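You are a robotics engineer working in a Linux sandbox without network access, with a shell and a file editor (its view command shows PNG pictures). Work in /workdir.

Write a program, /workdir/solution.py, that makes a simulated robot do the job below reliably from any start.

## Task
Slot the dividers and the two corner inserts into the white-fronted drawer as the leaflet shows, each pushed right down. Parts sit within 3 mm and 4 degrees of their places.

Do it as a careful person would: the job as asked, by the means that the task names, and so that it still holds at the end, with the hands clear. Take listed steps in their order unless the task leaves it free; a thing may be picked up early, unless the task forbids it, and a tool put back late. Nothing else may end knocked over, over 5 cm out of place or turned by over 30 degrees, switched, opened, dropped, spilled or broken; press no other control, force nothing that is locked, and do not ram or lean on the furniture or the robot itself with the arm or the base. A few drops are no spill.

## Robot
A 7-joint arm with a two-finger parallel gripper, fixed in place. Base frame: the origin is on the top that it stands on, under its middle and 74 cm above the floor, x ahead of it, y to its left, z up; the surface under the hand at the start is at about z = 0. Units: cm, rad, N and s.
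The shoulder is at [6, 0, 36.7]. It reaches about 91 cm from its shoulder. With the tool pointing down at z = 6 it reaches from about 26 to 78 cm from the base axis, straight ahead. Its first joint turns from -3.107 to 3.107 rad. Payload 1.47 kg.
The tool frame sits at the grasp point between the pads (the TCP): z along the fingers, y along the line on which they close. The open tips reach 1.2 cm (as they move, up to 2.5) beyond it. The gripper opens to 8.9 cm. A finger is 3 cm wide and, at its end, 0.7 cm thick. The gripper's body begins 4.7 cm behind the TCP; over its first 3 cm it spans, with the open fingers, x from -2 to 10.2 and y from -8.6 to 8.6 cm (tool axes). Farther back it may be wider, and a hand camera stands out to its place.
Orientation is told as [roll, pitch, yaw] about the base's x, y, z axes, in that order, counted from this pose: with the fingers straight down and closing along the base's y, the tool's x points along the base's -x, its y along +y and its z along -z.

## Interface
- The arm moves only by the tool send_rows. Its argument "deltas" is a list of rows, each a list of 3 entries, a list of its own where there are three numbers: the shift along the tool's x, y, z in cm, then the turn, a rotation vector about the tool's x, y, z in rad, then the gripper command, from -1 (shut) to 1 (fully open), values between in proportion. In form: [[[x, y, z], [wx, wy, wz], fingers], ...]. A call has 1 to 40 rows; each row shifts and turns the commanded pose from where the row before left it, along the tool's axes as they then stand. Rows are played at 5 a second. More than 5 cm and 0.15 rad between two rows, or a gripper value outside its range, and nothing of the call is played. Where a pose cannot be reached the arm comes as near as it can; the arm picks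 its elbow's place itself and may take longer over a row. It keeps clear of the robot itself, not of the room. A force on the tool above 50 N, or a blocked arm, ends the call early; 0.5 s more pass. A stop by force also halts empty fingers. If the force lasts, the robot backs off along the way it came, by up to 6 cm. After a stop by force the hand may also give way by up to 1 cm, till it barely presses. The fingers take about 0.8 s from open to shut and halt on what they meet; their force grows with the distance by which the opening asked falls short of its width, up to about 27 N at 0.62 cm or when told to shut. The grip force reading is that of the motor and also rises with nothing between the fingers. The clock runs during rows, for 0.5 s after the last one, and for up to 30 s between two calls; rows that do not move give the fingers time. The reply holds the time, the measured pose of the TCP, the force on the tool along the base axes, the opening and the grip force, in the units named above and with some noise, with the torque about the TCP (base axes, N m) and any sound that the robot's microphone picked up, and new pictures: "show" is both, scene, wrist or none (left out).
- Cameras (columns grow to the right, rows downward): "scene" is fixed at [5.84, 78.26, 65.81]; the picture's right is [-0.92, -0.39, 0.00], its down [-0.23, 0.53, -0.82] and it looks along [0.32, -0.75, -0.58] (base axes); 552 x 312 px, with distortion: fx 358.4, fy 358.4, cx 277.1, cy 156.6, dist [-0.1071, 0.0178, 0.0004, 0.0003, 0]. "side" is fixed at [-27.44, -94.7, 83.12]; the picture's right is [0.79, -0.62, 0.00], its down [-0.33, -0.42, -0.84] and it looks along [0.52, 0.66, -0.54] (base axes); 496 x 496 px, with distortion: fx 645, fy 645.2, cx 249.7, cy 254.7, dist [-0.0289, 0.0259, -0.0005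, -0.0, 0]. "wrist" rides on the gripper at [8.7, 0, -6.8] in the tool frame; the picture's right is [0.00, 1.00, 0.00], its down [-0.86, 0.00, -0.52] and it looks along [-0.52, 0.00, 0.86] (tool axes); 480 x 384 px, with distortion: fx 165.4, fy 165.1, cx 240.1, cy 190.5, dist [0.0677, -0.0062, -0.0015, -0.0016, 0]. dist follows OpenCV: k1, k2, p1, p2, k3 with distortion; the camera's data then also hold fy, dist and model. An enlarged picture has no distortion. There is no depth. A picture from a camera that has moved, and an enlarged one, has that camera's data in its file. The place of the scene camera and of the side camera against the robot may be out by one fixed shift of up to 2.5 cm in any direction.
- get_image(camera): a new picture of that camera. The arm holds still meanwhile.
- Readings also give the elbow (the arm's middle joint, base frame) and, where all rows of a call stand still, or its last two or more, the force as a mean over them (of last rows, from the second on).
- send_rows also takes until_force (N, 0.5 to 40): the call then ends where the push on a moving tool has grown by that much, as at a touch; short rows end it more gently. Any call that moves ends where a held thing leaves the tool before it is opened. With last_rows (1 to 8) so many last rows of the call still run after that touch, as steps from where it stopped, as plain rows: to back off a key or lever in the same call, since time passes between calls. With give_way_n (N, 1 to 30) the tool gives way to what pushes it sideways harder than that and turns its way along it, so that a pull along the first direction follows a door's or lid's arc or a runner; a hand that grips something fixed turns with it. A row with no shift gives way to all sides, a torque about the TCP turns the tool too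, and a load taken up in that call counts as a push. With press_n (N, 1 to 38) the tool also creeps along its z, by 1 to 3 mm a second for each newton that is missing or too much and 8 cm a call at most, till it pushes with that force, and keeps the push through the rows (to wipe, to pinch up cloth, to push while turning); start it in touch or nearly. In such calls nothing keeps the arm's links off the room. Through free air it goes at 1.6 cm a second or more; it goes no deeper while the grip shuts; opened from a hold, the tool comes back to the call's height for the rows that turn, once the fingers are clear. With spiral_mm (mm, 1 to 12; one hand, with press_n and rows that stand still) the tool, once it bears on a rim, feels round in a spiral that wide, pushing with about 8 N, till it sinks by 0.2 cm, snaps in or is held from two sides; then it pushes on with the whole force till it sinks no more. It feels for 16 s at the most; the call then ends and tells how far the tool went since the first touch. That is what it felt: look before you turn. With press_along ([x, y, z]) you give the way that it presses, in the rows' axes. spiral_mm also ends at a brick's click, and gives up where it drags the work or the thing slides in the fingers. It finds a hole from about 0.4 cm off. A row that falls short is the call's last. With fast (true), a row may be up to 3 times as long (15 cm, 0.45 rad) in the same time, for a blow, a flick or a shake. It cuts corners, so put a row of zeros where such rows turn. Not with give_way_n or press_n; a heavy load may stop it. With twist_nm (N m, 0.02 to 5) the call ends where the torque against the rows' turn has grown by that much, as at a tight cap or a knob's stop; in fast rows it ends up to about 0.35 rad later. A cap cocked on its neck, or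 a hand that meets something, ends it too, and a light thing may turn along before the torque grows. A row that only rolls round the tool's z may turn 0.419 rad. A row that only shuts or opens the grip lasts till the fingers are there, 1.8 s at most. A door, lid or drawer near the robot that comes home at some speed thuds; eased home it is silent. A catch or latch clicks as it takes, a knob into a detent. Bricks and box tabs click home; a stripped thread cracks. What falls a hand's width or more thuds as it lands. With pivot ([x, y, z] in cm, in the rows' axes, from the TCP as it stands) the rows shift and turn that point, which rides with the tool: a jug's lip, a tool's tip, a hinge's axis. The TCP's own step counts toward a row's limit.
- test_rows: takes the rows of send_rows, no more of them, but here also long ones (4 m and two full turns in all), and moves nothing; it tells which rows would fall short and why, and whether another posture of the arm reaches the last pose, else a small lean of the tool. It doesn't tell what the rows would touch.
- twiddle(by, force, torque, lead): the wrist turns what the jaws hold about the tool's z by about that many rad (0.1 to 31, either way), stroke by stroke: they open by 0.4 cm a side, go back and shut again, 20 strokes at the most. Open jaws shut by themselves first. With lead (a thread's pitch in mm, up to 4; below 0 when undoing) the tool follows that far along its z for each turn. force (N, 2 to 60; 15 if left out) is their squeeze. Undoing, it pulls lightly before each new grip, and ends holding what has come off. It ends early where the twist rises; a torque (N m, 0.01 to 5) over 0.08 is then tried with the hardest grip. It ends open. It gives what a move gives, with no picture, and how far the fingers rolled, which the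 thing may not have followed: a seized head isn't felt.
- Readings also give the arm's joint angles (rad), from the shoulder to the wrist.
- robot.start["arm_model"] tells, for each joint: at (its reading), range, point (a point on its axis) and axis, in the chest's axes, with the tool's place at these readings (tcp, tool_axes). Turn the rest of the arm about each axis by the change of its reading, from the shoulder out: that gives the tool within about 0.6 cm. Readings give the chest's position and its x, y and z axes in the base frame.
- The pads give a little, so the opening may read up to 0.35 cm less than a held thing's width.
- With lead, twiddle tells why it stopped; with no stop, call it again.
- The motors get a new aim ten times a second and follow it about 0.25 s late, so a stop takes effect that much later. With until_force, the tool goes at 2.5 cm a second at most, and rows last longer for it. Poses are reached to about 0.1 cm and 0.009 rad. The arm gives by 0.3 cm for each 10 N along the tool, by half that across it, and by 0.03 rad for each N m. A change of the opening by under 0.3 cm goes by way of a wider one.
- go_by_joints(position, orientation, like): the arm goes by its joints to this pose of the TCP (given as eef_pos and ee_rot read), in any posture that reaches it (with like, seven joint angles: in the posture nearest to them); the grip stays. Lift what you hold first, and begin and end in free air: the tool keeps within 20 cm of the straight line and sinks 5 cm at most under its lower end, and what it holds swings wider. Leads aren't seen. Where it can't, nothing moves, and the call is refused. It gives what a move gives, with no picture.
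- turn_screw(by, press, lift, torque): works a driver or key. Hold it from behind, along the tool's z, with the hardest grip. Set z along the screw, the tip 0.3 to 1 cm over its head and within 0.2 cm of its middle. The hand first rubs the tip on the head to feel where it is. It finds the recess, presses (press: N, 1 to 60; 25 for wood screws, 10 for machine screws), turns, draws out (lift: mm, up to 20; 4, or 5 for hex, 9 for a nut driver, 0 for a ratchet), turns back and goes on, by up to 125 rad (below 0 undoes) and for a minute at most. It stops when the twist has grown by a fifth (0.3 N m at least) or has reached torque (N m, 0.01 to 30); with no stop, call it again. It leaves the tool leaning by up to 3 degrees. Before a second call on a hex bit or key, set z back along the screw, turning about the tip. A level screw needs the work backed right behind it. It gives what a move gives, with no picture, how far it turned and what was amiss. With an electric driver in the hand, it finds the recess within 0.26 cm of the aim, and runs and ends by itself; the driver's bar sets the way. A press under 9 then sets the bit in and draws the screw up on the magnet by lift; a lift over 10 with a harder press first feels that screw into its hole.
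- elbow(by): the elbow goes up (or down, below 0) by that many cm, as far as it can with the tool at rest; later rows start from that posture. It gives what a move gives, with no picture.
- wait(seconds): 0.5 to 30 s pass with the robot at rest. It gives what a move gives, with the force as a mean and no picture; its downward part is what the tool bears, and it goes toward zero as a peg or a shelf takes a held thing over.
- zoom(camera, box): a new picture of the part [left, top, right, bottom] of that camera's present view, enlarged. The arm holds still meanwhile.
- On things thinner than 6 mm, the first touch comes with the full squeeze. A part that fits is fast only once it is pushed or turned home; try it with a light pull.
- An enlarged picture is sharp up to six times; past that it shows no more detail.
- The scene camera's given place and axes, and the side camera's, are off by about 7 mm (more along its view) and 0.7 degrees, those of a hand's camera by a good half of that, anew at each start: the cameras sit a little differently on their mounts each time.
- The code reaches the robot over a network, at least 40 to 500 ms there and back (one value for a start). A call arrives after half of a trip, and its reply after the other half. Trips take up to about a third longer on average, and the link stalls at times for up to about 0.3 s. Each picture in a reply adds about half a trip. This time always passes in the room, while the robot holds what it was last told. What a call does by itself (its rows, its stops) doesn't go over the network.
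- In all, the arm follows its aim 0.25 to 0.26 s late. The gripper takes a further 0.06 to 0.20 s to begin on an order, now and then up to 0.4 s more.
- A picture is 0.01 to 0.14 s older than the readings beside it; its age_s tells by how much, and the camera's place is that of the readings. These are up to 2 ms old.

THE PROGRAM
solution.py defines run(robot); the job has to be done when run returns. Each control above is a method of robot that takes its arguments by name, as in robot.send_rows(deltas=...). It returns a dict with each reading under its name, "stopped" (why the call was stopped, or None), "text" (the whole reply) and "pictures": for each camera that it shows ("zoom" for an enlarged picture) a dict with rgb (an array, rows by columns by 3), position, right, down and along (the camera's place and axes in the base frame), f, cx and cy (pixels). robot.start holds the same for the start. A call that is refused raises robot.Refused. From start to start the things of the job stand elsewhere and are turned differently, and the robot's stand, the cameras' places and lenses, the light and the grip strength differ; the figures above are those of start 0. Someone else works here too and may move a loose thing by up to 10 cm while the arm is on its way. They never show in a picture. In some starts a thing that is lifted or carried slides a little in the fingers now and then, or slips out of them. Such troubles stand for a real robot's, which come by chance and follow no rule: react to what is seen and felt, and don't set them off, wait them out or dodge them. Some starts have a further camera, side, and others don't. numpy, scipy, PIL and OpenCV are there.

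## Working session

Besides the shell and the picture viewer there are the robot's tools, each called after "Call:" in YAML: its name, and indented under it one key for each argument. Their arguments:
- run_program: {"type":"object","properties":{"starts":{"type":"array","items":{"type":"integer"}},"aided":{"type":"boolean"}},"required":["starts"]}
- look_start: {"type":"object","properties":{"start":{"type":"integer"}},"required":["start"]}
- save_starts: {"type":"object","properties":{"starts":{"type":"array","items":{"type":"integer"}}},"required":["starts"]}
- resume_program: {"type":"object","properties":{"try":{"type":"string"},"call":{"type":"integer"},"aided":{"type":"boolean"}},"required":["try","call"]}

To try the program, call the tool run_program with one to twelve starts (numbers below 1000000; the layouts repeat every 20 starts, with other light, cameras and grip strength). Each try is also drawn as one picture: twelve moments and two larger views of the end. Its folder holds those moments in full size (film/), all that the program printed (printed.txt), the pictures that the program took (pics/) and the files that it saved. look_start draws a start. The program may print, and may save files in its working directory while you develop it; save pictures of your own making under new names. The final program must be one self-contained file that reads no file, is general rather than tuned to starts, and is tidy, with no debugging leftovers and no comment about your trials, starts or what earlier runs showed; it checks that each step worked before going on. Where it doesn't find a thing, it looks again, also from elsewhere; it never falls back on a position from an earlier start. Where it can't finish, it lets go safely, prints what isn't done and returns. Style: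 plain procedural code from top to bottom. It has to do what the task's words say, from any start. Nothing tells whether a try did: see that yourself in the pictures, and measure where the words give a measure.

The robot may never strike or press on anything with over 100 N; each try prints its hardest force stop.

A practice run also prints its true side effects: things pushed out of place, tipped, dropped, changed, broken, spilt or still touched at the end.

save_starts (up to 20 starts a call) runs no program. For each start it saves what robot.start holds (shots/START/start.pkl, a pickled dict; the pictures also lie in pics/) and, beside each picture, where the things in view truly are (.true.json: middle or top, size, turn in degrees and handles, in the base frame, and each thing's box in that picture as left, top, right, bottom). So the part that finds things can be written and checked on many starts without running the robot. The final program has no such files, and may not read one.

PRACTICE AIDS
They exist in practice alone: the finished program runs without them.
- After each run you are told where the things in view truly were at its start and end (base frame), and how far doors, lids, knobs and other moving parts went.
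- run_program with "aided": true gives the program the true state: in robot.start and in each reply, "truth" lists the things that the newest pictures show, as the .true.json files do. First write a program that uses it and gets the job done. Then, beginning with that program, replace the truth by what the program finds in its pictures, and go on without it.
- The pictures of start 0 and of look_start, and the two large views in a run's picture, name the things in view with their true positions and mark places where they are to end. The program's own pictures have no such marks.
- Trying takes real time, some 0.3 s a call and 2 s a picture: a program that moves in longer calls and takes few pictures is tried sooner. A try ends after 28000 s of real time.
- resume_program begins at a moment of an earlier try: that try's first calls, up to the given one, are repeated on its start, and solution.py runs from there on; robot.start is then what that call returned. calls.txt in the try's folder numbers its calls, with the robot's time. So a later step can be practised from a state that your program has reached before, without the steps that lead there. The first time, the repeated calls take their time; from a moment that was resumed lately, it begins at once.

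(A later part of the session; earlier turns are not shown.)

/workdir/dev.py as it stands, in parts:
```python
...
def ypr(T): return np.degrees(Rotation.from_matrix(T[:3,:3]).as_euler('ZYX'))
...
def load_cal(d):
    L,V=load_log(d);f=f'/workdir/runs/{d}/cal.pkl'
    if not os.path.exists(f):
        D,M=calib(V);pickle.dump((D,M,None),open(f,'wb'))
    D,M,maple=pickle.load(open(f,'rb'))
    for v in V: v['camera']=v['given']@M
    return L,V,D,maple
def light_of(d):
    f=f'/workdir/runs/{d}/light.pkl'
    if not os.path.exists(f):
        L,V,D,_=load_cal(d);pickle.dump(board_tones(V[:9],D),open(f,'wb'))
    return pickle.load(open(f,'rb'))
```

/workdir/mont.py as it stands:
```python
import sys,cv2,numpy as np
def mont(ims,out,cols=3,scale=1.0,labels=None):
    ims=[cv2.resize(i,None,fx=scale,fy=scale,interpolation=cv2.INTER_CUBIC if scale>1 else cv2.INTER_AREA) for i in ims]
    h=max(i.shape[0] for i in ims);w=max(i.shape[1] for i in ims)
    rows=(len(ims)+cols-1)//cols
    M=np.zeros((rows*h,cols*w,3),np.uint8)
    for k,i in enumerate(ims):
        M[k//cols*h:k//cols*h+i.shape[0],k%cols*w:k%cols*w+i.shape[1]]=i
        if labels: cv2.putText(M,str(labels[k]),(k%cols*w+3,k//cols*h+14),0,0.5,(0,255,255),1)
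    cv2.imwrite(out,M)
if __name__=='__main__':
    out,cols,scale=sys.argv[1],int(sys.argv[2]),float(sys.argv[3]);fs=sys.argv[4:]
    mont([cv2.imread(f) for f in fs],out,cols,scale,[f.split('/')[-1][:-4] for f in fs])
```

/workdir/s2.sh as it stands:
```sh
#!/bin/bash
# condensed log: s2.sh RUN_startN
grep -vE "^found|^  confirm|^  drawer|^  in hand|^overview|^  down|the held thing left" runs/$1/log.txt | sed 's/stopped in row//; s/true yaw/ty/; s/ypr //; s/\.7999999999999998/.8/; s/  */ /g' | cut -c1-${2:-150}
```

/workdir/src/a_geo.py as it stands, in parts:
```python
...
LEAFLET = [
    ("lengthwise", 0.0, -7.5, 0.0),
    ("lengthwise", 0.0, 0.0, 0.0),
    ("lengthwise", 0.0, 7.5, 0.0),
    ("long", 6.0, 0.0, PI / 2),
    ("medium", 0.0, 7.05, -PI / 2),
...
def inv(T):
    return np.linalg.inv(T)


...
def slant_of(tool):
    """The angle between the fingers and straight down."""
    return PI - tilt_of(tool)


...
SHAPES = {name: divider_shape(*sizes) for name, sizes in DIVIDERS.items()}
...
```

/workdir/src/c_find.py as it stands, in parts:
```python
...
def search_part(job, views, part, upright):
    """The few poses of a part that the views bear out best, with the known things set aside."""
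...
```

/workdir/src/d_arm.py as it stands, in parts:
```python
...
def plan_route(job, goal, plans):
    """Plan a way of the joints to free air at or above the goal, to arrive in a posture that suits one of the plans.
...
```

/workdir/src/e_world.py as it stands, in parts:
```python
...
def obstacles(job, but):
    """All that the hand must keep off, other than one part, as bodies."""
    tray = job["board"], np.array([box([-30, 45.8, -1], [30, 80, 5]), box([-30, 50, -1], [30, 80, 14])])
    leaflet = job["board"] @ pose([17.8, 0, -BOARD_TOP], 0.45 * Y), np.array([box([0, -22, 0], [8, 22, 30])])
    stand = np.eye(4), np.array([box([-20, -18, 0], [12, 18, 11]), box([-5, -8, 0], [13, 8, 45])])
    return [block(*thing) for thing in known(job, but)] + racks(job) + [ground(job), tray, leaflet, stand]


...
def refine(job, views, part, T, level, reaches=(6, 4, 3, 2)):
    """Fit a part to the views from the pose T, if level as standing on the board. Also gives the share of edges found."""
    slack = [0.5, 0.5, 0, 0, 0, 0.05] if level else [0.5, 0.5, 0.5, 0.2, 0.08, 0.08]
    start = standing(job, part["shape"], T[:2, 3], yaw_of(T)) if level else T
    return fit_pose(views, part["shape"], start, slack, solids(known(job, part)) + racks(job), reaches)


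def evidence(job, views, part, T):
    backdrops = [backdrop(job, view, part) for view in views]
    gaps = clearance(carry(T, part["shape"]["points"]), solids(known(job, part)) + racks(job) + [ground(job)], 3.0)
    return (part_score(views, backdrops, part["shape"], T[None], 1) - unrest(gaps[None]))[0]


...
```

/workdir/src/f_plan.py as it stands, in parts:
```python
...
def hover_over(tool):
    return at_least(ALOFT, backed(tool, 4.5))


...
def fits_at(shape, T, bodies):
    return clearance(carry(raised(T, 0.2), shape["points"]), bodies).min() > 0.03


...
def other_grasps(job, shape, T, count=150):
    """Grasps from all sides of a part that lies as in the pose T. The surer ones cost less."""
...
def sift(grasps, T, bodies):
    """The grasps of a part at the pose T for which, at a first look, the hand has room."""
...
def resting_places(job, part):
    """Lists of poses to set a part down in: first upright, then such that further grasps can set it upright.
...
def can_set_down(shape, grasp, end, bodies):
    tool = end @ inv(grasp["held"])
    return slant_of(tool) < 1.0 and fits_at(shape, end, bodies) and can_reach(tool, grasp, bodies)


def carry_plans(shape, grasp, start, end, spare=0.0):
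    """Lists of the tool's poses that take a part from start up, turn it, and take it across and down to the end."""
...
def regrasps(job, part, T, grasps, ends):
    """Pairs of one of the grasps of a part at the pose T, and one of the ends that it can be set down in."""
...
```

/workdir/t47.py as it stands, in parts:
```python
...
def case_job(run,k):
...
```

Call:
run_program:
  starts: [60,61,62,63,64,65,66,67]
  aided: true

```text
start 60: the program ran to its end; ended at 1188 s after 505 calls; force stops 0; side effects: none; picture: runs/026_start60/film.png
truly, at the start (base frame, cm): lengthwise divider middle [33.5, 24.8, 3.7], turned 0.0 degrees; lengthwise divider middle [33.5, 30.0, 3.7], turned 0.0 degrees; lengthwise divider middle [33.5, 35.2, 3.7], turned 0.0 degrees; long cross divider middle [33.5, -20.8, 3.7], turned 0.0 degrees; medium cross divider middle [26.7, -26.0, 3.7], turned 0.0 degrees; medium cross divider middle [26.7, -31.2, 3.7], turned 0.0 degrees; short cross divider middle [44.0, -26.0, 3.7], turned 0.0 degrees; short cross divider middle [44.0, -31.2, 3.7], turned 0.0 degrees; corner insert middle [44.9, 40.7, 4.0], turned -102.0 degrees; corner insert middle [42.2, -37.8, 4.0], turned 118.0 degrees; maple drawer box middle [33.4, 2.0, 5.0], turned -90.0 degrees; drawer job board middle [33.5, 2.0, 1.0], turned -90.0 degrees; drawer leaflet middle [61.8, 2.0, 13.3], turned -90.0 degrees
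truly, at the end (base frame, cm): lengthwise divider middle [34.4, -5.5, 4.5], turned 0.0 degrees; lengthwise divider middle [34.3, 2.0, 4.5], turned 0.0 degrees; lengthwise divider middle [34.3, 9.5, 4.5], turned 0.0 degrees; long cross divider middle [40.3, 2.0, 4.5], turned 90.0 degrees; medium cross divider middle [28.4, -5.0, 4.5], turned 90.0 degrees; medium cross divider middle [34.4, 9.0, 4.5], turned -90.0 degrees; short cross divider middle [28.4, 12.7, 4.5], turned -90.0 degrees; short cross divider middle [34.4, -8.8, 4.5], turned 90.0 degrees; corner insert middle [43.4, 13.3, 4.8], turned -89.0 degrees; corner insert middle [43.5, -9.4, 4.8], turned -90.0 degrees; maple drawer box middle [33.5, 2.0, 5.0], turned -90.0 degrees; drawer job board middle [33.5, 2.0, 1.0], turned -90.0 degrees; drawer leaflet middle [61.8, 2.0, 13.3], turned -90.0 degrees

start 61: the program ran to its end; ended at 2026 s after 848 calls; force stops 0; side effects: none; picture: runs/026_start61/film.png
truly, at the start (base frame, cm): lengthwise divider middle [33.5, 4.8, 3.7], turned 0.0 degrees; lengthwise divider middle [33.5, 10.0, 3.7], turned 0.0 degrees; lengthwise divider middle [33.5, 15.2, 3.7], turned 0.0 degrees; long cross divider middle [33.5, -40.8, 3.7], turned 0.0 degrees; medium cross divider middle [26.7, -46.0, 3.7], turned 0.0 degrees; medium cross divider middle [26.7, -51.2, 3.7], turned 0.0 degrees; short cross divider middle [44.0, -46.0, 3.7], turned 0.0 degrees; short cross divider middle [44.0, -51.2, 3.7], turned 0.0 degrees; corner insert middle [47.0, 21.6, 4.0], turned -124.0 degrees; corner insert middle [35.6, -60.6, 4.0], turned 99.0 degrees; crew t-shirt middle [50.9, 45.3, 4.6]; crew t-shirt middle [23.0, 41.7, 4.6]; washing tray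 middle [37.0, 43.5, 2.5], turned -90.0 degrees
truly, at the end (base frame, cm): lengthwise divider middle [34.4, -10.4, 4.5], turned 0.0 degrees; lengthwise divider middle [34.4, -25.5, 4.5], turned 0.0 degrees; lengthwise divider middle [34.4, -18.0, 4.5], turned 0.0 degrees; long cross divider middle [40.4, -18.0, 4.5], turned 90.0 degrees; medium cross divider middle [34.4, -10.9, 4.5], turned -90.0 degrees; medium cross divider middle [28.4, -25.0, 4.5], turned 90.0 degrees; short cross divider middle [28.4, -7.1, 4.5], turned -90.0 degrees; short cross divider middle [34.4, -28.8, 4.5], turned 90.0 degrees; corner insert middle [47.0, 21.6, 4.0], turned -124.0 degrees; corner insert middle [35.7, -60.6, 4.0], turned 99.0 degrees; maple drawer box middle [33.5, -18.0, 5.0], turned -90.0 degrees; drawer job board middle [33.5, -18.0, 1.0], turned -90.0 degrees; drawer leaflet middle [61.8, -18.0, 13.3], turned -90.0 degrees
Stopped: the rows must be a list of 1 to 40 entries. Not fitted: teal, white.

start 62: the program ran to its end; ended at 1388 s after 559 calls; force stops 0; side effects: none; picture: runs/026_start62/film.png
truly, at the start (base frame, cm): lengthwise divider middle [33.5, 24.8, 3.7], turned 0.0 degrees; lengthwise divider middle [33.5, 30.0, 3.7], turned 0.0 degrees; lengthwise divider middle [33.5, 35.2, 3.7], turned 0.0 degrees; long cross divider middle [33.5, -20.8, 3.7], turned 0.0 degrees; medium cross divider middle [26.7, -26.0, 3.7], turned 0.0 degrees; medium cross divider middle [26.7, -31.2, 3.7], turned 0.0 degrees; short cross divider middle [44.0, -26.0, 3.7], turned 0.0 degrees; short cross divider middle [44.0, -31.2, 3.7], turned 0.0 degrees; corner insert middle [38.5, 42.2, 4.0], turned 0.0 degrees; corner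 insert middle [41.2, -40.4, 4.0], turned -92.0 degrees; drawer leaflet middle [61.8, 0.4, 13.3], turned -90.0 degrees; maple drawer box middle [33.4, 2.0, 5.0], turned -90.0 degrees; drawer job board middle [33.5, 2.0, 1.0], turned -90.0 degrees
truly, at the end (base frame, cm): lengthwise divider middle [34.3, -5.5, 4.5], turned 0.0 degrees; lengthwise divider middle [34.3, 2.0, 4.5], turned 0.0 degrees; lengthwise divider middle [34.3, 9.5, 4.5], turned 0.0 degrees; long cross divider middle [40.3, 2.0, 4.5], turned 90.0 degrees; medium cross divider middle [34.3, 9.0, 4.5], turned -90.0 degrees; medium cross divider middle [28.3, -5.1, 4.5], turned 90.0 degrees; short cross divider middle [28.3, 12.7, 4.5], turned -90.0 degrees; short cross divider middle [34.3, -8.8, 4.5], turned 90.0 degrees; corner insert middle [43.6, 13.4, 4.8], turned -90.0 degrees; corner insert middle [43.3, -9.4, 4.8], turned -90.0 degrees; maple drawer box middle [33.5, 2.0, 5.0], turned -90.0 degrees; drawer job board middle [33.5, 2.0, 1.0], turned -90.0 degrees; drawer leaflet middle [61.8, 0.4, 13.3], turned -90.0 degrees

start 63: the program ran to its end; ended at 2888 s after 1205 calls; force stops 0; side effects: none; picture: runs/026_start63/film.png
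truly, at the start (base frame, cm): lengthwise divider middle [33.5, 9.8, 3.7], turned 0.0 degrees; lengthwise divider middle [33.5, 15.0, 3.7], turned 0.0 degrees; lengthwise divider middle [33.5, 20.2, 3.7], turned 0.0 degrees; long cross divider middle [33.5, -35.8, 3.7], turned 0.0 degrees; medium cross divider middle [26.7, -41.0, 3.7], turned 0.0 degrees; medium cross divider middle [26.7, -46.2, 3.7], turned 0.0 degrees; short cross divider middle [44.0, -41.0, 3.7], turned 0.0 degrees; short cross divider middle [44.0, -46.2, 3.7], turned 0.0 degrees; corner insert middle [38.3, 25.6, 4.0], turned 160.0 degrees; corner insert middle [41.2, -53.1, 4.0], turned -178.0 degrees; drawer leaflet middle [61.8, -13.0, 13.3], turned -90.0 degrees; maple drawer box middle [33.5, -13.0, 5.0], turned -90.0 degrees; drawer job board middle [33.5, -13.0, 1.0], turned -90.0 degrees
truly, at the end (base frame, cm): lengthwise divider middle [34.3, -20.5, 4.5], turned 0.0 degrees; lengthwise divider middle [34.3, -13.0, 4.5], turned 0.0 degrees; lengthwise divider middle [34.3, -5.5, 4.5], turned 0.0 degrees; long cross divider middle [40.3, -13.0, 4.5], turned 90.0 degrees; medium cross divider middle [34.3, -6.0, 4.5], turned -90.0 degrees; medium cross divider middle [28.3, -20.0, 4.5], turned 90.0 degrees; short cross divider middle [28.4, -2.2, 4.5], turned -90.0 degrees; short cross divider middle [49.2, -46.3, 3.7], turned 179.0 degrees; corner insert middle [38.3, 25.6, 4.0], turned 160.0 degrees; corner insert middle [41.2, -53.1, 4.0], turned -178.0 degrees; maple drawer box middle [33.5, -13.0, 5.0], turned -90.0 degrees; drawer job board middle [33.5, -13.0, 1.0], turned -90.0 degrees; drawer leaflet middle [61.8, -13.0, 13.3], turned -90.0 degrees
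Stopped: dev limit. Not fitted: short, teal, white.

start 64: the program ran to its end; ended at 953 s after 451 calls; force stops 0; side effects: none; picture: runs/026_start64/film.png
truly, at the start (base frame, cm): lengthwise divider middle [33.5, 19.8, 3.7], turned 0.0 degrees; lengthwise divider middle [33.5, 25.0, 3.7], turned 0.0 degrees; lengthwise divider middle [33.5, 30.2, 3.7], turned 0.0 degrees; long cross divider middle [33.5, -25.8, 3.7], turned 0.0 degrees; medium cross divider middle [26.7, -31.0, 3.7], turned 0.0 degrees; medium cross divider middle [26.7, -36.2, 3.7], turned 0.0 degrees; short cross divider middle [44.0, -31.0, 3.7], turned 0.0 degrees; short cross divider middle [44.0, -36.2, 3.7], turned 0.0 degrees; corner insert middle [38.5, 37.2, 4.0], turned 0.0 degrees; corner insert middle [38.5, -43.2, 4.0], turned 0.0 degrees; maple drawer box middle [33.5, -3.0, 5.0], turned -90.0 degrees; drawer leaflet middle [61.8, -3.0, 13.3], turned -90.0 degrees; drawer job board middle [33.5, -3.0, 1.0], turned -90.0 degrees
truly, at the end (base frame, cm): lengthwise divider middle [34.3, -10.4, 4.5], turned 0.0 degrees; lengthwise divider middle [34.3, -3.0, 4.5], turned 0.0 degrees; lengthwise divider middle [34.3, 4.6, 4.5], turned 0.0 degrees; long cross divider middle [40.3, -2.9, 4.5], turned 90.0 degrees; medium cross divider middle [34.3, 4.1, 4.5], turned -90.0 degrees; medium cross divider middle [28.3, -10.0, 4.5], turned 90.0 degrees; short cross divider middle [28.3, 7.9, 4.5], turned -90.0 degrees; short cross divider middle [34.3, -13.7, 4.5], turned 90.0 degrees; corner insert middle [43.6, 8.6, 4.8], turned -90.0 degrees; corner insert middle [43.5, -14.1, 4.8], turned 90.0 degrees; maple drawer box middle [33.5, -3.0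, 5.0], turned -90.0 degrees; drawer job board middle [33.5, -3.0, 1.0], turned -90.0 degrees; drawer leaflet middle [61.8, -3.0, 13.3], turned -90.0 degrees

start 65: the program ran to its end; ended at 1598 s after 739 calls; force stops 0; side effects: none; picture: runs/026_start65/film.png
truly, at the start (base frame, cm): lengthwise divider middle [33.5, 4.8, 3.7], turned 0.0 degrees; lengthwise divider middle [33.5, 10.0, 3.7], turned 0.0 degrees; lengthwise divider middle [33.5, 15.2, 3.7], turned 0.0 degrees; long cross divider middle [33.5, -40.8, 3.7], turned 0.0 degrees; medium cross divider middle [26.7, -46.0, 3.7], turned 0.0 degrees; medium cross divider middle [26.7, -51.2, 3.7], turned 0.0 degrees; short cross divider middle [44.0, -46.0, 3.7], turned 0.0 degrees; short cross divider middle [44.0, -51.2, 3.7], turned 0.0 degrees; corner insert middle [40.6, 21.3, 4.0], turned 71.0 degrees; corner insert middle [39.6, -60.2, 4.0], turned -42.0 degrees; maple drawer box middle [33.5, -18.0, 5.0], turned -90.0 degrees; drawer job board middle [33.5, -18.0, 1.0], turned -90.0 degrees; drawer leaflet middle [62.2, -17.9, 13.3], turned -91.0 degrees
truly, at the end (base frame, cm): lengthwise divider middle [34.3, -25.5, 4.5], turned 0.0 degrees; lengthwise divider middle [34.3, -18.0, 4.5], turned 0.0 degrees; lengthwise divider middle [34.3, -10.5, 4.5], turned 0.0 degrees; long cross divider middle [40.3, -18.0, 4.5], turned -90.0 degrees; medium cross divider middle [34.4, -11.0, 4.5], turned -90.0 degrees; medium cross divider middle [28.3, -25.1, 4.5], turned 90.0 degrees; short cross divider middle [28.3, -7.2, 4.5], turned -90.0 degrees; short cross divider middle [34.3, -28.8, 4.5], turned 90.0 degrees; corner insert middle [43.4, -6.7, 4.8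], turned 90.0 degrees; corner insert middle [43.5, -29.4, 4.8], turned 90.0 degrees; maple drawer box middle [33.5, -18.0, 5.0], turned -90.0 degrees; drawer job board middle [33.5, -18.0, 1.0], turned -90.0 degrees; drawer leaflet middle [62.2, -17.9, 13.3], turned -91.0 degrees

start 66: the program ran to its end; ended at 1189 s after 520 calls; force stops 0; side effects: none; picture: runs/026_start66/film.png
truly, at the start (base frame, cm): lengthwise divider middle [33.5, 14.8, 3.7], turned 0.0 degrees; lengthwise divider middle [33.5, 20.0, 3.7], turned 0.0 degrees; lengthwise divider middle [33.5, 25.2, 3.7], turned 0.0 degrees; long cross divider middle [33.5, -30.8, 3.7], turned 0.0 degrees; medium cross divider middle [26.7, -36.0, 3.7], turned 0.0 degrees; medium cross divider middle [26.7, -41.2, 3.7], turned 0.0 degrees; short cross divider middle [44.0, -36.0, 3.7], turned 0.0 degrees; short cross divider middle [44.0, -41.2, 3.7], turned 0.0 degrees; corner insert middle [46.5, 32.4, 4.0], turned -146.0 degrees; corner insert middle [41.4, -47.3, 4.0], turned 78.0 degrees; drawer leaflet middle [61.8, -8.0, 13.3], turned -90.0 degrees; maple drawer box middle [33.5, -8.0, 5.0], turned -90.0 degrees; drawer job board middle [33.5, -8.0, 1.0], turned -90.0 degrees
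truly, at the end (base frame, cm): lengthwise divider middle [34.2, -15.4, 4.5], turned 0.0 degrees; lengthwise divider middle [34.2, -8.0, 4.5], turned 0.0 degrees; lengthwise divider middle [34.3, -0.5, 4.5], turned 0.0 degrees; long cross divider middle [33.5, -30.8, 3.7], turned 0.0 degrees; medium cross divider middle [26.7, -36.0, 3.7], turned 0.0 degrees; medium cross divider middle [35.3, -48.0, 1.2], turned 82.0 degrees; short cross divider middle [44.0, -36.0, 3.7], turned 0.0 degrees; short cross divider middle [44.2, -41.2, 3.7], turned 0.0 degrees; corner insert middle [46.5, 32.4, 4.0], turned -146.0 degrees; corner insert middle [41.4, -47.3, 4.0], turned 78.0 degrees; maple drawer box middle [33.5, -8.0, 5.0], turned -90.0 degrees; drawer job board middle [33.5, -8.0, 1.0], turned -90.0 degrees; drawer leaflet middle [61.8, -8.0, 13.3], turned -90.0 degrees
Stopped: the long part can't be found. Not fitted: long, medium, medium, short, short, teal, white.

start 67: the program ran to its end; ended at 1491 s after 620 calls; force stops 0; side effects: none; picture: runs/026_start67/film.png
truly, at the start (base frame, cm): lengthwise divider middle [33.5, 14.8, 3.7], turned 0.0 degrees; lengthwise divider middle [33.5, 20.0, 3.7], turned 0.0 degrees; lengthwise divider middle [33.5, 25.2, 3.7], turned 0.0 degrees; long cross divider middle [33.5, -30.8, 3.7], turned 0.0 degrees; medium cross divider middle [26.7, -36.0, 3.7], turned 0.0 degrees; medium cross divider middle [26.7, -41.2, 3.7], turned 0.0 degrees; short cross divider middle [44.0, -36.0, 3.7], turned 0.0 degrees; short cross divider middle [44.0, -41.2, 3.7], turned 0.0 degrees; corner insert middle [45.3, 31.2, 4.0], turned 115.0 degrees; corner insert middle [38.5, -48.2, 4.0],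 turned 0.0 degrees; maple drawer box middle [33.5, -8.0, 5.0], turned -90.0 degrees; drawer job board middle [33.5, -8.0, 1.0], turned -90.0 degrees; drawer leaflet middle [61.8, -8.0, 13.3], turned -90.0 degrees
truly, at the end (base frame, cm): lengthwise divider middle [34.3, -15.5, 4.5], turned 0.0 degrees; lengthwise divider middle [34.3, -8.0, 4.5], turned 0.0 degrees; lengthwise divider middle [34.3, -0.5, 4.5], turned 0.0 degrees; long cross divider middle [40.3, -8.0, 4.5], turned 90.0 degrees; medium cross divider middle [34.3, -1.0, 4.5], turned -90.0 degrees; medium cross divider middle [28.3, -15.0, 4.5], turned 90.0 degrees; short cross divider middle [28.3, 2.7, 4.5], turned -90.0 degrees; short cross divider middle [34.4, -18.8, 4.5], turned 90.0 degrees; corner insert middle [43.5, 3.5, 4.8], turned 90.0 degrees; corner insert middle [43.5, -19.3, 4.8], turned 90.0 degrees; maple drawer box middle [33.5, -8.0, 5.0], turned -90.0 degrees; drawer job board middle [33.5, -8.0, 1.0], turned -90.0 degrees; drawer leaflet middle [61.8, -8.0, 13.3], turned -90.0 degrees
```

```bash
cd /workdir; cp -r src old/src026; echo == 61; tail -12 runs/026_start61/log.txt | cut -c1-170; echo == 66; grep "^found" runs/026_start66/log.txt | cut -c1-125; ./s2.sh 026_start66 150 | sed -n '/^long/,$p' | head -24; tail -3 runs/026_start61/calls.txt
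```

```text
== 61
  in hand at [ 34.4 -28.7  13.6] ypr [90  0  0] err [-0.   -0.07  0.03] true yaw 90 tilt 0
  sink 2.5 0.06 [0.04, 0.01, -0.02]
  sink 4 0.18 [-0.02, 0.0, -0.02]
  pressed 0.02 1981.3
teal 1981.3
  confirm 1 0.48 0.72 at [ 35.7 -60.5   4. ] ypr [99  0  0] err [ 0.14  0.06 -0.01] true yaw 99 tilt 0
  hover 0.13 2000.0 slant 0.0 grasp [0.  0.  2.8] 5.4 7.2 to [ 43.56 -29.41   4.79]
  confirm 2 0.54 0.81 at [ 35.7 -60.6   4. ] ypr [99  0  0] err [ 0.1   0.03 -0.01] true yaw 99 tilt 0
     DROP at row 30 of 40
STUCK the rows must be a list of 1 to 40 entries
VERDICT [('teal', (array([ -7.86, -31.19,  -0.79]), 0)), ('white', (array([ 3.41, 28.21, -0.79]), 0))] 2025.2
end None
== 66
found lengthwise 0.77 0.65 at [33.5 14.8  3.7] ypr [180   0   0] err [0.02 0.02 0.02] true yaw 0 tilt 0
found lengthwise 0.76 0.69 at [33.5 25.2  3.7] ypr [0 0 0] err [0.02 0.02 0.02] true yaw 0 tilt 0
found lengthwise 0.66 0.68 at [33.5 20.   3.7] ypr [180   0   0] err [0.02 0.02 0.02] true yaw 0 tilt 0
found long 0.61 0.56 at [ 33.2 -41.2   3.7] ypr [0 0 0] err [ -0.29 -10.4    0.02] true yaw 0 tilt 0
found medium 0.67 0.63 at [ 26.7 -36.    3.7] ypr [0 0 0] err [0.01 0.03 0.02] true yaw 0 tilt 0
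found medium 0.5 0.52 at [ 26.4 -30.8   3.7] ypr [0 0 0] err [-0.26  5.2   0.02] true yaw 0 tilt 0
found short 0.79 0.69 at [ 44.  -36.    3.7] ypr [0 0 0] err [-0.02  0.01  0.02] true yaw 0 tilt 0
found short 0.54 0.61 at [ 44.3 -30.8   3.7] ypr [-180    0    0] err [0.26 5.21 0.02] true yaw 0 tilt 0
found teal 0.86 0.73 at [ 41.5 -47.3   4.1] ypr [-101    0    0] err [ 0.05 -0.04  0.07] true yaw 78 tilt 0
found white 1.03 0.89 at [46.5 32.4  4.1] ypr [-147    0    0] err [0.01 0.01 0.07] true yaw -146 tilt 0
long 243.6
 hover 0.12 258.5 slant 0.0 grasp [2.3 0. 2.05] 0.6 1.8 to [40.32 -7.99 4.52]
 DROP at row 16 of 34
 LOST 0.02 [33.79, -38.88, 15.62] 276.1
long 276.1
 search 0 -0.08 0.26 at [ 36. -43.1 1.3] [ 82 0 -89] err [ 2.47 -12.28 -2.39] ty 0 tilt 0 302.8
 search 1 0.05 0.45 at [ 36.3 -41.1 1.3] [82 0 91] err [ 2.77 -10.33 -2.42] ty 0 tilt 0 429.1
 search 2 0.03 0.44 at [ 36.3 -41.1 1.2] [-98 0 -91] err [ 2.77 -10.35 -2.47] ty 0 tilt 0 556.2
 search 3 0.04 0.46 at [ 36.3 -41.1 1.3] [82 0 91] err [ 2.77 -10.34 -2.39] ty 0 tilt 0 683.6
 search 4 0.03 0.43 at [ 36.3 -41.1 1.3] [-98 0 -91] err [ 2.78 -10.34 -2.41] ty 0 tilt 0 810.5
 search 5 0.04 0.4 at [ 36.3 -41.1 1.3] [-98 0 -92] err [ 2.76 -10.34 -2.39] ty 0 tilt 0 947.7
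 search 6 0.08 0.5 at [ 33.7 -36. 3.8] [0 1 0] err [ 0.21 -5.21 0.1 ] ty 0 tilt 0 1075.4
STUCK the long part can't be found
VERDICT [('long', (array([ -6.82, -22.81, -0.82]), 0)), ('medium', (array([ -7.62, -35.06, -0.82]), 0)), ('medium', (array([ -1.62, -20.96, -0.82]), 0
end None
844 2022.4 s go_by_joints
845 2025.2 s send_rows
846 2025.4 s get_image
```

```bash
cd /workdir && ./s2.sh 026_start63 140 | grep -v "^ sink\|neighbour\|^ pressed\|^short [0-9]" | sed 's/ err \[[^]]*\]//' | tail -72
```

```text
long 879.1
 search 0 0.92 0.79 at [ 37.5 -28.7 8.3] [180 0 90] ty 180 tilt 90 906.2
 REGRASP
 hover 0.24 945.9 slant 61.0 grasp [-13.39 0.77 3.43] 0.6 3.4 to [ 33.48 -35.81 3.7 ]
 set down 0.05 0.59
long 983.3
 search 0 0.67 0.65 at [ 33.4 -35.8 3.7] [-180 0 0] ty 0 tilt 0 1007.6
 hover 0.12 1043.7 slant 0.0 grasp [2.3 0. 2.05] 0.6 1.8 to [ 40.32 -13.01 4.5 ]
medium 1080.4
 search 0 0.75 0.7 at [ 26.7 -41.5 3.7] [ 0 0 14] ty 0 tilt 14 1110.0
 hover 0.2 1144.4 slant 14.0 grasp [1.9 0. 2.05] 0.6 1.8 to [34.3 -5.93 4.5 ]
medium 1179.5
 hover 0.12 1195.4 slant 0.0 grasp [1.9 0. 2.05] 0.6 1.8 to [ 28.28 -20.09 4.5 ]
 DROP at row 25 of 31
 LOST 0.0 [28.2, -18.02, 15.67] 1213.7
medium 1213.7
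 search 0 0.57 0.75 at [ 28.5 -27.9 10.1] [91 15 4] ty 91 tilt 15 1248.2
 search 1 0.65 0.7 at [ 28.6 -27.9 10.1] [91 15 4] ty 91 tilt 15 1304.0
 hover 0.17 1337.6 slant 15.0 grasp [1.9 0. 2.05] 0.6 1.8 to [ 28.28 -20.09 4.5 ]
 hover 0.68 1392.5 slant 0.0 grasp [1. 0. 2.05] 0.6 1.8 to [28.24 -2.19 4.5 ]
 ! elbow 1411.3 [28.1, -3.23, 15.44] F [0.2, 0.7, 0.0] op 0.57 ['row 1'] []
 hover 0.12 1443.9 slant 0.0 grasp [-0.5 0. 2.05] 0.6 1.8 to [ 34.37 -23.78 4.5 ]
 WON'T GO
 set down 1.47 0.6
 search 0 0.64 0.51 at [ 44.2 -46.3 3.8] [-180 -1 179] ty 180 tilt 180 1540.5
 SHOVE push [ 37.54 -45.74 4.47] 7.0 [5.7 0.01 0. ]
 shoved [5.3 0.01 0. ] [-0.1, -0.2, 0.2]
 search 0 0.68 0.58 at [ 49.4 -46.3 3.8] [ 179 0 -180] ty 179 tilt 180 1628.0
 SHOVE push [ 56.24 -45.37 2.69] 0.0 [-2.7 -0. 0. ]
 shoved [-2.3 -0. 0. ] [-0.8, -0.1, 0.2]
 search 0 0.71 0.55 at [ 47.4 -46.3 3.8] [ 179 0 -180] ty 179 tilt 180 1726.2
 SHOVE push [ 40.61 -46.57 4.47] 12.0 [2.7 0. 0. ]
 shoved [2.3 0. 0. ] [1.0, 0.5, 0.5]
 search 0 0.71 0.51 at [ 49.5 -46.2 3.8] [ 180 0 -180] ty 180 tilt 180 1814.5
 SHOVE push [ 56.19 -47.57 2.66] 3.0 [-3.7 0. 0. ]
 shoved [-3.3 0. 0. ] [0.7, 0.4, 0.2]
 search 0 0.69 0.5 at [ 46.4 -46.3 3.8] [-180 0 179] ty -180 tilt 180 1914.5
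 SHOVE push [ 40.02 -46.53 5.63] 0.0 [3.7 0. 0. ]
 shoved [3.3 0. 0. ] [-0.7, 0.4, -0.6]
 search 0 0.71 0.48 at [ 49.6 -46.3 3.8] [-180 0 180] ty 180 tilt 180 2000.7
 NO PLAN
 search 0 0.7 0.57 at [ 49.6 -46.3 3.8] [-180 0 180] ty 180 tilt 180 2056.3
 SHOVE push [ 56.26 -46.99 2.75] 0.0 [-2.7 -0. 0. ]
 shoved [-2.3 -0. 0. ] [-0.1, -1.0, 0.2]
 search 0 0.69 0.51 at [ 47.3 -46.3 3.8] [ 179 0 -180] ty 179 tilt 180 2153.2
 SHOVE push [ 40.55 -45.58 4.49] 0.0 [2.7 0. 0. ]
 shoved [2.3 0. 0. ] [-0.3, -0.7, -0.1]
 search 0 0.67 0.58 at [ 49.4 -46.3 3.8] [ 179 0 -180] ty 179 tilt 180 2246.2
 SHOVE push [ 56.14 -45.55 2.73] 0.0 [-3.7 0. 0. ]
 shoved [-3.3 0. 0. ] [-0.4, 0.3, 0.3]
 search 0 0.67 0.53 at [ 46.2 -46.3 3.8] [-180 0 179] ty -180 tilt 180 2341.9
 SHOVE push [ 39.42 -45.69 4.53] 0.0 [3.7 0. 0. ]
 shoved [3.3 0. 0. ] [0.3, -0.7, -0.5]
 search 0 0.74 0.51 at [ 49.2 -46.3 3.7] [-180 0 180] ty 180 tilt 180 2430.6
 NO PLAN
 search 0 0.72 0.54 at [ 49.2 -46.3 3.8] [-180 0 -180] ty 180 tilt 180 2486.7
 SHOVE push [ 56.16 -44.97 2.68] 3.0 [-3.7 -0. 0. ]
 shoved [-3.3 -0. 0. ] [-0.3, -0.5, 0.2]
 search 0 0.7 0.5 at [ 46.3 -46.3 3.8] [180 0 179] ty 180 tilt 180 2581.3
 SHOVE push [ 39.49 -45.89 4.61] 11.0 [2.7 0. 0. ]
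 shoved [2.3 0. 0. ] [-0.7, 0.1, -0.8]
 search 0 0.72 0.53 at [ 48.4 -46.3 3.8] [ 180 0 -180] ty 179 tilt 180 2664.1
 SHOVE push [ 55.17 -45.46 2.66] 0.0 [-2.7 -0. 0. ]
 shoved [-2.3 -0. 0. ] [-0.5, 0.0, -0.5]
 search 0 0.67 0.54 at [ 46.3 -46.3 3.8] [-180 0 -180] ty -180 tilt 180 2757.3
 SHOVE push [ 39.39 -45.67 4.5 ] 0.0 [ 3.7 -0. 0. ]
 shoved [ 3.3 -0. 0. ] [-0.6, -0.1, 0.4]
 search 0 0.69 0.48 at [ 49.2 -46.3 3.7] [179 0 180] ty 179 tilt 180 2845.5
 NO PLAN
STUCK dev limit
VERDICT [('short', (array([-5.94, 21.6 , -0. ]), 0)), ('teal', (array([ -2.29, -28.7 , -0.85]), 0)), ('white', (array([-5.18, 27.2 , -0.85])
end None
```

```bash
cd /workdir && grep -B16 -A2 "WON'T" runs/026_start63/log.txt | cut -c1-150; grep -A3 "^long 243" runs/026_start66/log.txt | cut -c1-130; grep -n "search" runs/026_start63/log.txt | grep -n "1540.5" | cut -c1-20; sed -n 30,60p dev.py; cat mkcases.py | head -40
```

```text
  drawer [0.08 0.  ] 0.17 0.69
  in hand at [28.1 -2.2 13.4] ypr [-90   0   0] err [-0.01 -0.02  0.07] true yaw -90 tilt 1
  sink 2.5 0.02 [0.01, -0.02, 0.03]
  sink 4 0.08 [-0.04, 0.02, 0.09]
  pressed -0.05 1429.0
short 1429.0
  confirm 1 0.42 0.76 at [ 44.  -46.2   3.7] ypr [0 0 0] err [-0.02 -0.02  0.  ] true yaw 0 tilt 0
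  hover 0.12 1443.9 slant 0.0 grasp [-0.5   0.    2.05] 0.6 1.7999999999999998 to [ 34.37 -23.78   4.5 ]
  confirm 2 0.2 0.77 at [ 44.  -46.2   3.7] ypr [0 0 0] err [-0.02 -0.01  0.  ] true yaw 0 tilt 0
  drawer [-0.01 -0.02] 0.07 0.71
  in hand at [ 34.4 -23.7  13.9] ypr [90  0  0] err [0.01 4.5  1.27] true yaw -91 tilt 96
  sink 5 4.95 [0.05, -0.02, -0.01]
  sink 5 2.49 [0.03, 0.06, -0.07]
  sink 5 2.55 [0.02, 0.07, 0.01]
  sink 5 2.71 [-0.02, 0.02, 0.01]
  sink 5 2.85 [0.01, -0.03, 0.01]
  WON'T GO
  set down 1.47 0.6
short 1512.9
long 243.6
  confirm 1 0.19 0.65 at [ 33.7 -41.2   3.7] ypr [0 0 0] err [  0.25 -10.4    0.02] true yaw 0 tilt 0
  hover 0.12 258.5 slant 0.0 grasp [2.3  0.   2.05] 0.6 1.7999999999999998 to [40.32 -7.99  4.52]
  confirm 2 0.02 0.72 at [ 33.7 -41.2   3.7] ypr [0 0 0] err [  0.24 -10.42   0.02] true yaw 0 tilt 0
14:157:  search 0 0.
def load_log(d,limit=9):
    L=pickle.load(open(f'/workdir/runs/{d}/log.pkl','rb'));out=[]
    for r in L:
        if len(out)<limit and r.get('pictures') and ('wrist' in r['pictures'] or 'zoom' in r['pictures']):
            p=dict(r['pictures'].get('wrist') or r['pictures']['zoom']);p['rgb']=cv2.imdecode(p['rgb'],1)
            v=make_view(p,r,np.eye(4));v['r']=r;v['time']=r['time'];out.append(v)
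    return L,out
def calib(V,n=9):
    rng=np.random.default_rng(0)
    D,sh=search_drawer(V[0],rng);D=pose([D[0,3],D[1,3],BOARD_TOP],turn_of(D)*Z)
    D,sh=fit_pose(V[:n],SHAPES['drawer'],D,[1,1,.3,0,0,.05],[],[12,8,5,3,2,1.5],[.5,.5,.5,.01,.01,.01])
    M=inv(V[0]['given'])@V[0]['camera']
    for v in V: v['camera']=v['given']@M
    return D,M
def note(*a,case=None): print(*a)
def terr(job,part,T): return 'at %s ypr %s'%(T[:3,3].round(1),ypr(T).round().astype(int))
def load_cal(d):
    L,V=load_log(d);f=f'/workdir/runs/{d}/cal.pkl'
    if not os.path.exists(f):
        D,M=calib(V);pickle.dump((D,M,None),open(f,'wb'))
    D,M,maple=pickle.load(open(f,'rb'))
    for v in V: v['camera']=v['given']@M
    return L,V,D,maple
def light_of(d):
    f=f'/workdir/runs/{d}/light.pkl'
    if not os.path.exists(f):
        L,V,D,_=load_cal(d);pickle.dump(board_tones(V[:9],D),open(f,'wb'))
    return pickle.load(open(f,'rb'))
# mkcases.py RUN_startN ... : one file per distinct case near the true place
from cases import *
for d in sys.argv[1:]:
    seen=[]
    for i,c in enumerate(cases_of(d)):
        tr=truth_of(c)
        if not tr: continue
        sp=np.mean([r['eef_pos'] for r in c['pics']],0);t=min(tr,key=lambda t:np.linalg.norm(sp[:2]-t['centre'][:2]))
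        key=(t['centre'],t['yaw'],t['tilt'])
        if np.linalg.norm(sp[:2]-t['centre'][:2])>16 or seen.count(key)>=1 or not c['pics'][1]['pictures'].get('zoom'): continue
        seen.append(key);c['true']=t;c['light']=job_of(c)[0]['light'];del c['survey']
        pickle.dump(c,open(f'cs/{d}_{i:02d}.pkl','wb'))
```

```bash
cd /workdir && cat > t48.py <<'P'
from t47 import *
job,part=case_job('026_start63',13);T=part['pose'];print(T[:3,3],ypr(T))
P=resting_places(job,part);G=other_grasps(job,part['shape'],T);print([len(p) for p in P],len(G),len(part['misses']))
bodies=obstacles(job,part)
S=sift(G,T,bodies);print('sifted',len(S))
for e in P[2]: print(e[:3,3].round(1),ypr(e).round(),fits_at(part['shape'],e,bodies),sum(slant_of(e@inv(g['held']))<1 for g in S), sum(can_set_down(part['shape'],g,e,bodies) for g in S[::max(1,len(S)//60)]))
for grasp,end in islice(regrasps(job,part,T,G,P[2]),10):
    plans=carry_plans(part['shape'],grasp,T,end);t=T@grasp['tool']
    print(grasp['tool'][:3,3].round(1),ypr(t).round(),end[:3,3].round(1),ypr(end).round(),ypr(end@inv(grasp['held'])).round(),round(plan_route(job,hover_over(t),plans)[2],2))
P
OMP_NUM_THREADS=1 timeout 500 python3 t48.py 2>&1 | grep -v Warn &
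cat > t49.py <<'P'
# survey assignment for walnut parts: t49.py RUN_startN...
from dev import *
for d in sys.argv[1:]:
    L,V,D,_=load_cal(d);del L
    parts=[dict(kind=k,shape=SHAPES[k],pose=None,home=None,seat=None) for k,*_ in LEAFLET]
    job=dict(parts=parts,drawer=D,board=D,rng=np.random.default_rng(0),light=light_of(d))
    t0=time.time();p=parts[3]
    for T in search_part(job,V,p,True):
        T,sh=refine(job,V,p,T,True);print(d,T[:3,3].round(1)-[0,D[1,3],0],ypr(T)[0].round(),round(sh,2),round(evidence(job,V,p,T),2))
    print(time.time()-t0)
P
OMP_NUM_THREADS=1 timeout 500 python3 t49.py 026_start66 023_start46 2>&1 | grep -v Warn > /tmp/o49; wait; cat /tmp/o49
```

```text
[ 44.222 -46.279   3.768] [-179.708   -0.561  178.854]
[16, 2, 10] 2242 5
sifted 1805
[33.5 12.   3.9] [   0.    0. -129.] True 779 0
[33.5 12.   3.9] [  0.   0. 129.] True 779 4
[33.5 15.   3.9] [   0.    0. -129.] True 779 0
[33.5 15.   3.9] [  0.   0. 129.] True 779 0
[33.5 18.   3.9] [   0.    0. -129.] True 779 11
[33.5 18.   3.9] [  0.   0. 129.] True 779 0
[ 33.5 -38.    3.9] [   0.    0. -129.] True 779 17
[ 33.5 -38.    3.9] [  0.   0. 129.] True 779 0
[ 33.5 -41.    3.9] [   0.    0. -129.] True 779 16
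[ 33.5 -41.    3.9] [  0.   0. 129.] True 779 0
[-0.3  0.  -2.9] [-180.   -1.  180.] [ 33.5 -41.    3.9] [   0.    0. -129.] [   0.    0. -129.] 6.06
[-0.7  0.  -2.3] [   0.    0. -179.] [ 33.5 -41.    3.9] [   0.    0. -129.] [-180.   -0.  129.] 6.73
[-0.6  0.  -2.5] [-180.   -1.  179.] [ 33.5 -41.    3.9] [   0.    0. -129.] [   0.    0. -129.] 4.29
[-0.9 -0.  -2.4] [-180.   -1.  179.] [ 33.5 -41.    3.9] [   0.    0. -129.] [   0.    0. -129.] 4.88
[-0.5  0.  -2.4] [   0.    0. -180.] [ 33.5 -41.    3.9] [   0.    0. -129.] [-180.   -0.  129.] 7.13
[-0.8  0.  -2.5] [   0.    0. -179.] [ 33.5 -41.    3.9] [   0.    0. -129.] [-180.   -0.  129.] 6.52
[-1.5 -0.  -2.3] [-180.   -0.  179.] [ 33.5 -41.    3.9] [   0.    0. -129.] [   0.    0. -129.] 5.95
[-1.6  0.  -2.6] [   0.    0. -179.] [ 33.5 -41.    3.9] [   0.    0. -129.] [-180.   -0.  129.] 7.6
[-1.7 -0.  -3. ] [-180.   -1.  179.] [ 33.5 -41.    3.9] [   0.    0. -129.] [   0.    0. -129.] 6.02
[-1.3  0.  -2.5] [-180.   -1.  180.] [ 33.5 -41.    3.9] [   0.    0. -129.] [   0.    0. -129.] 5.95
026_start66 [ 33.2   -33.204   3.7  ] -0.0 0.55 0.61
026_start66 [ 33.2   -33.204   3.7  ] -0.0 0.55 0.61
026_start66 [ 33.5   -22.804   3.7  ] 0.0 0.65 0.61
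026_start66 [ 33.5   -22.804   3.7  ] 0.0 0.65 0.61
026_start66 [ 33.2   -33.204   3.7  ] 180.0 0.55 0.61
026_start66 [ 33.5   -22.804   3.7  ] -180.0 0.65 0.61
10.179800748825073
023_start46 [ 33.5 -22.8   3.7] 0.0 0.66 0.61
023_start46 [ 33.5 -22.8   3.7] 0.0 0.66 0.61
023_start46 [ 33.5 -22.8   3.7] -180.0 0.66 0.61
023_start46 [ 33.3 -33.2   3.7] 0.0 0.51 0.53
023_start46 [ 33.3 -33.2   3.7] -180.0 0.51 0.53
023_start46 [ 34.3 -33.2   3.7] 0.0 0.48 0.41
11.482336282730103
```

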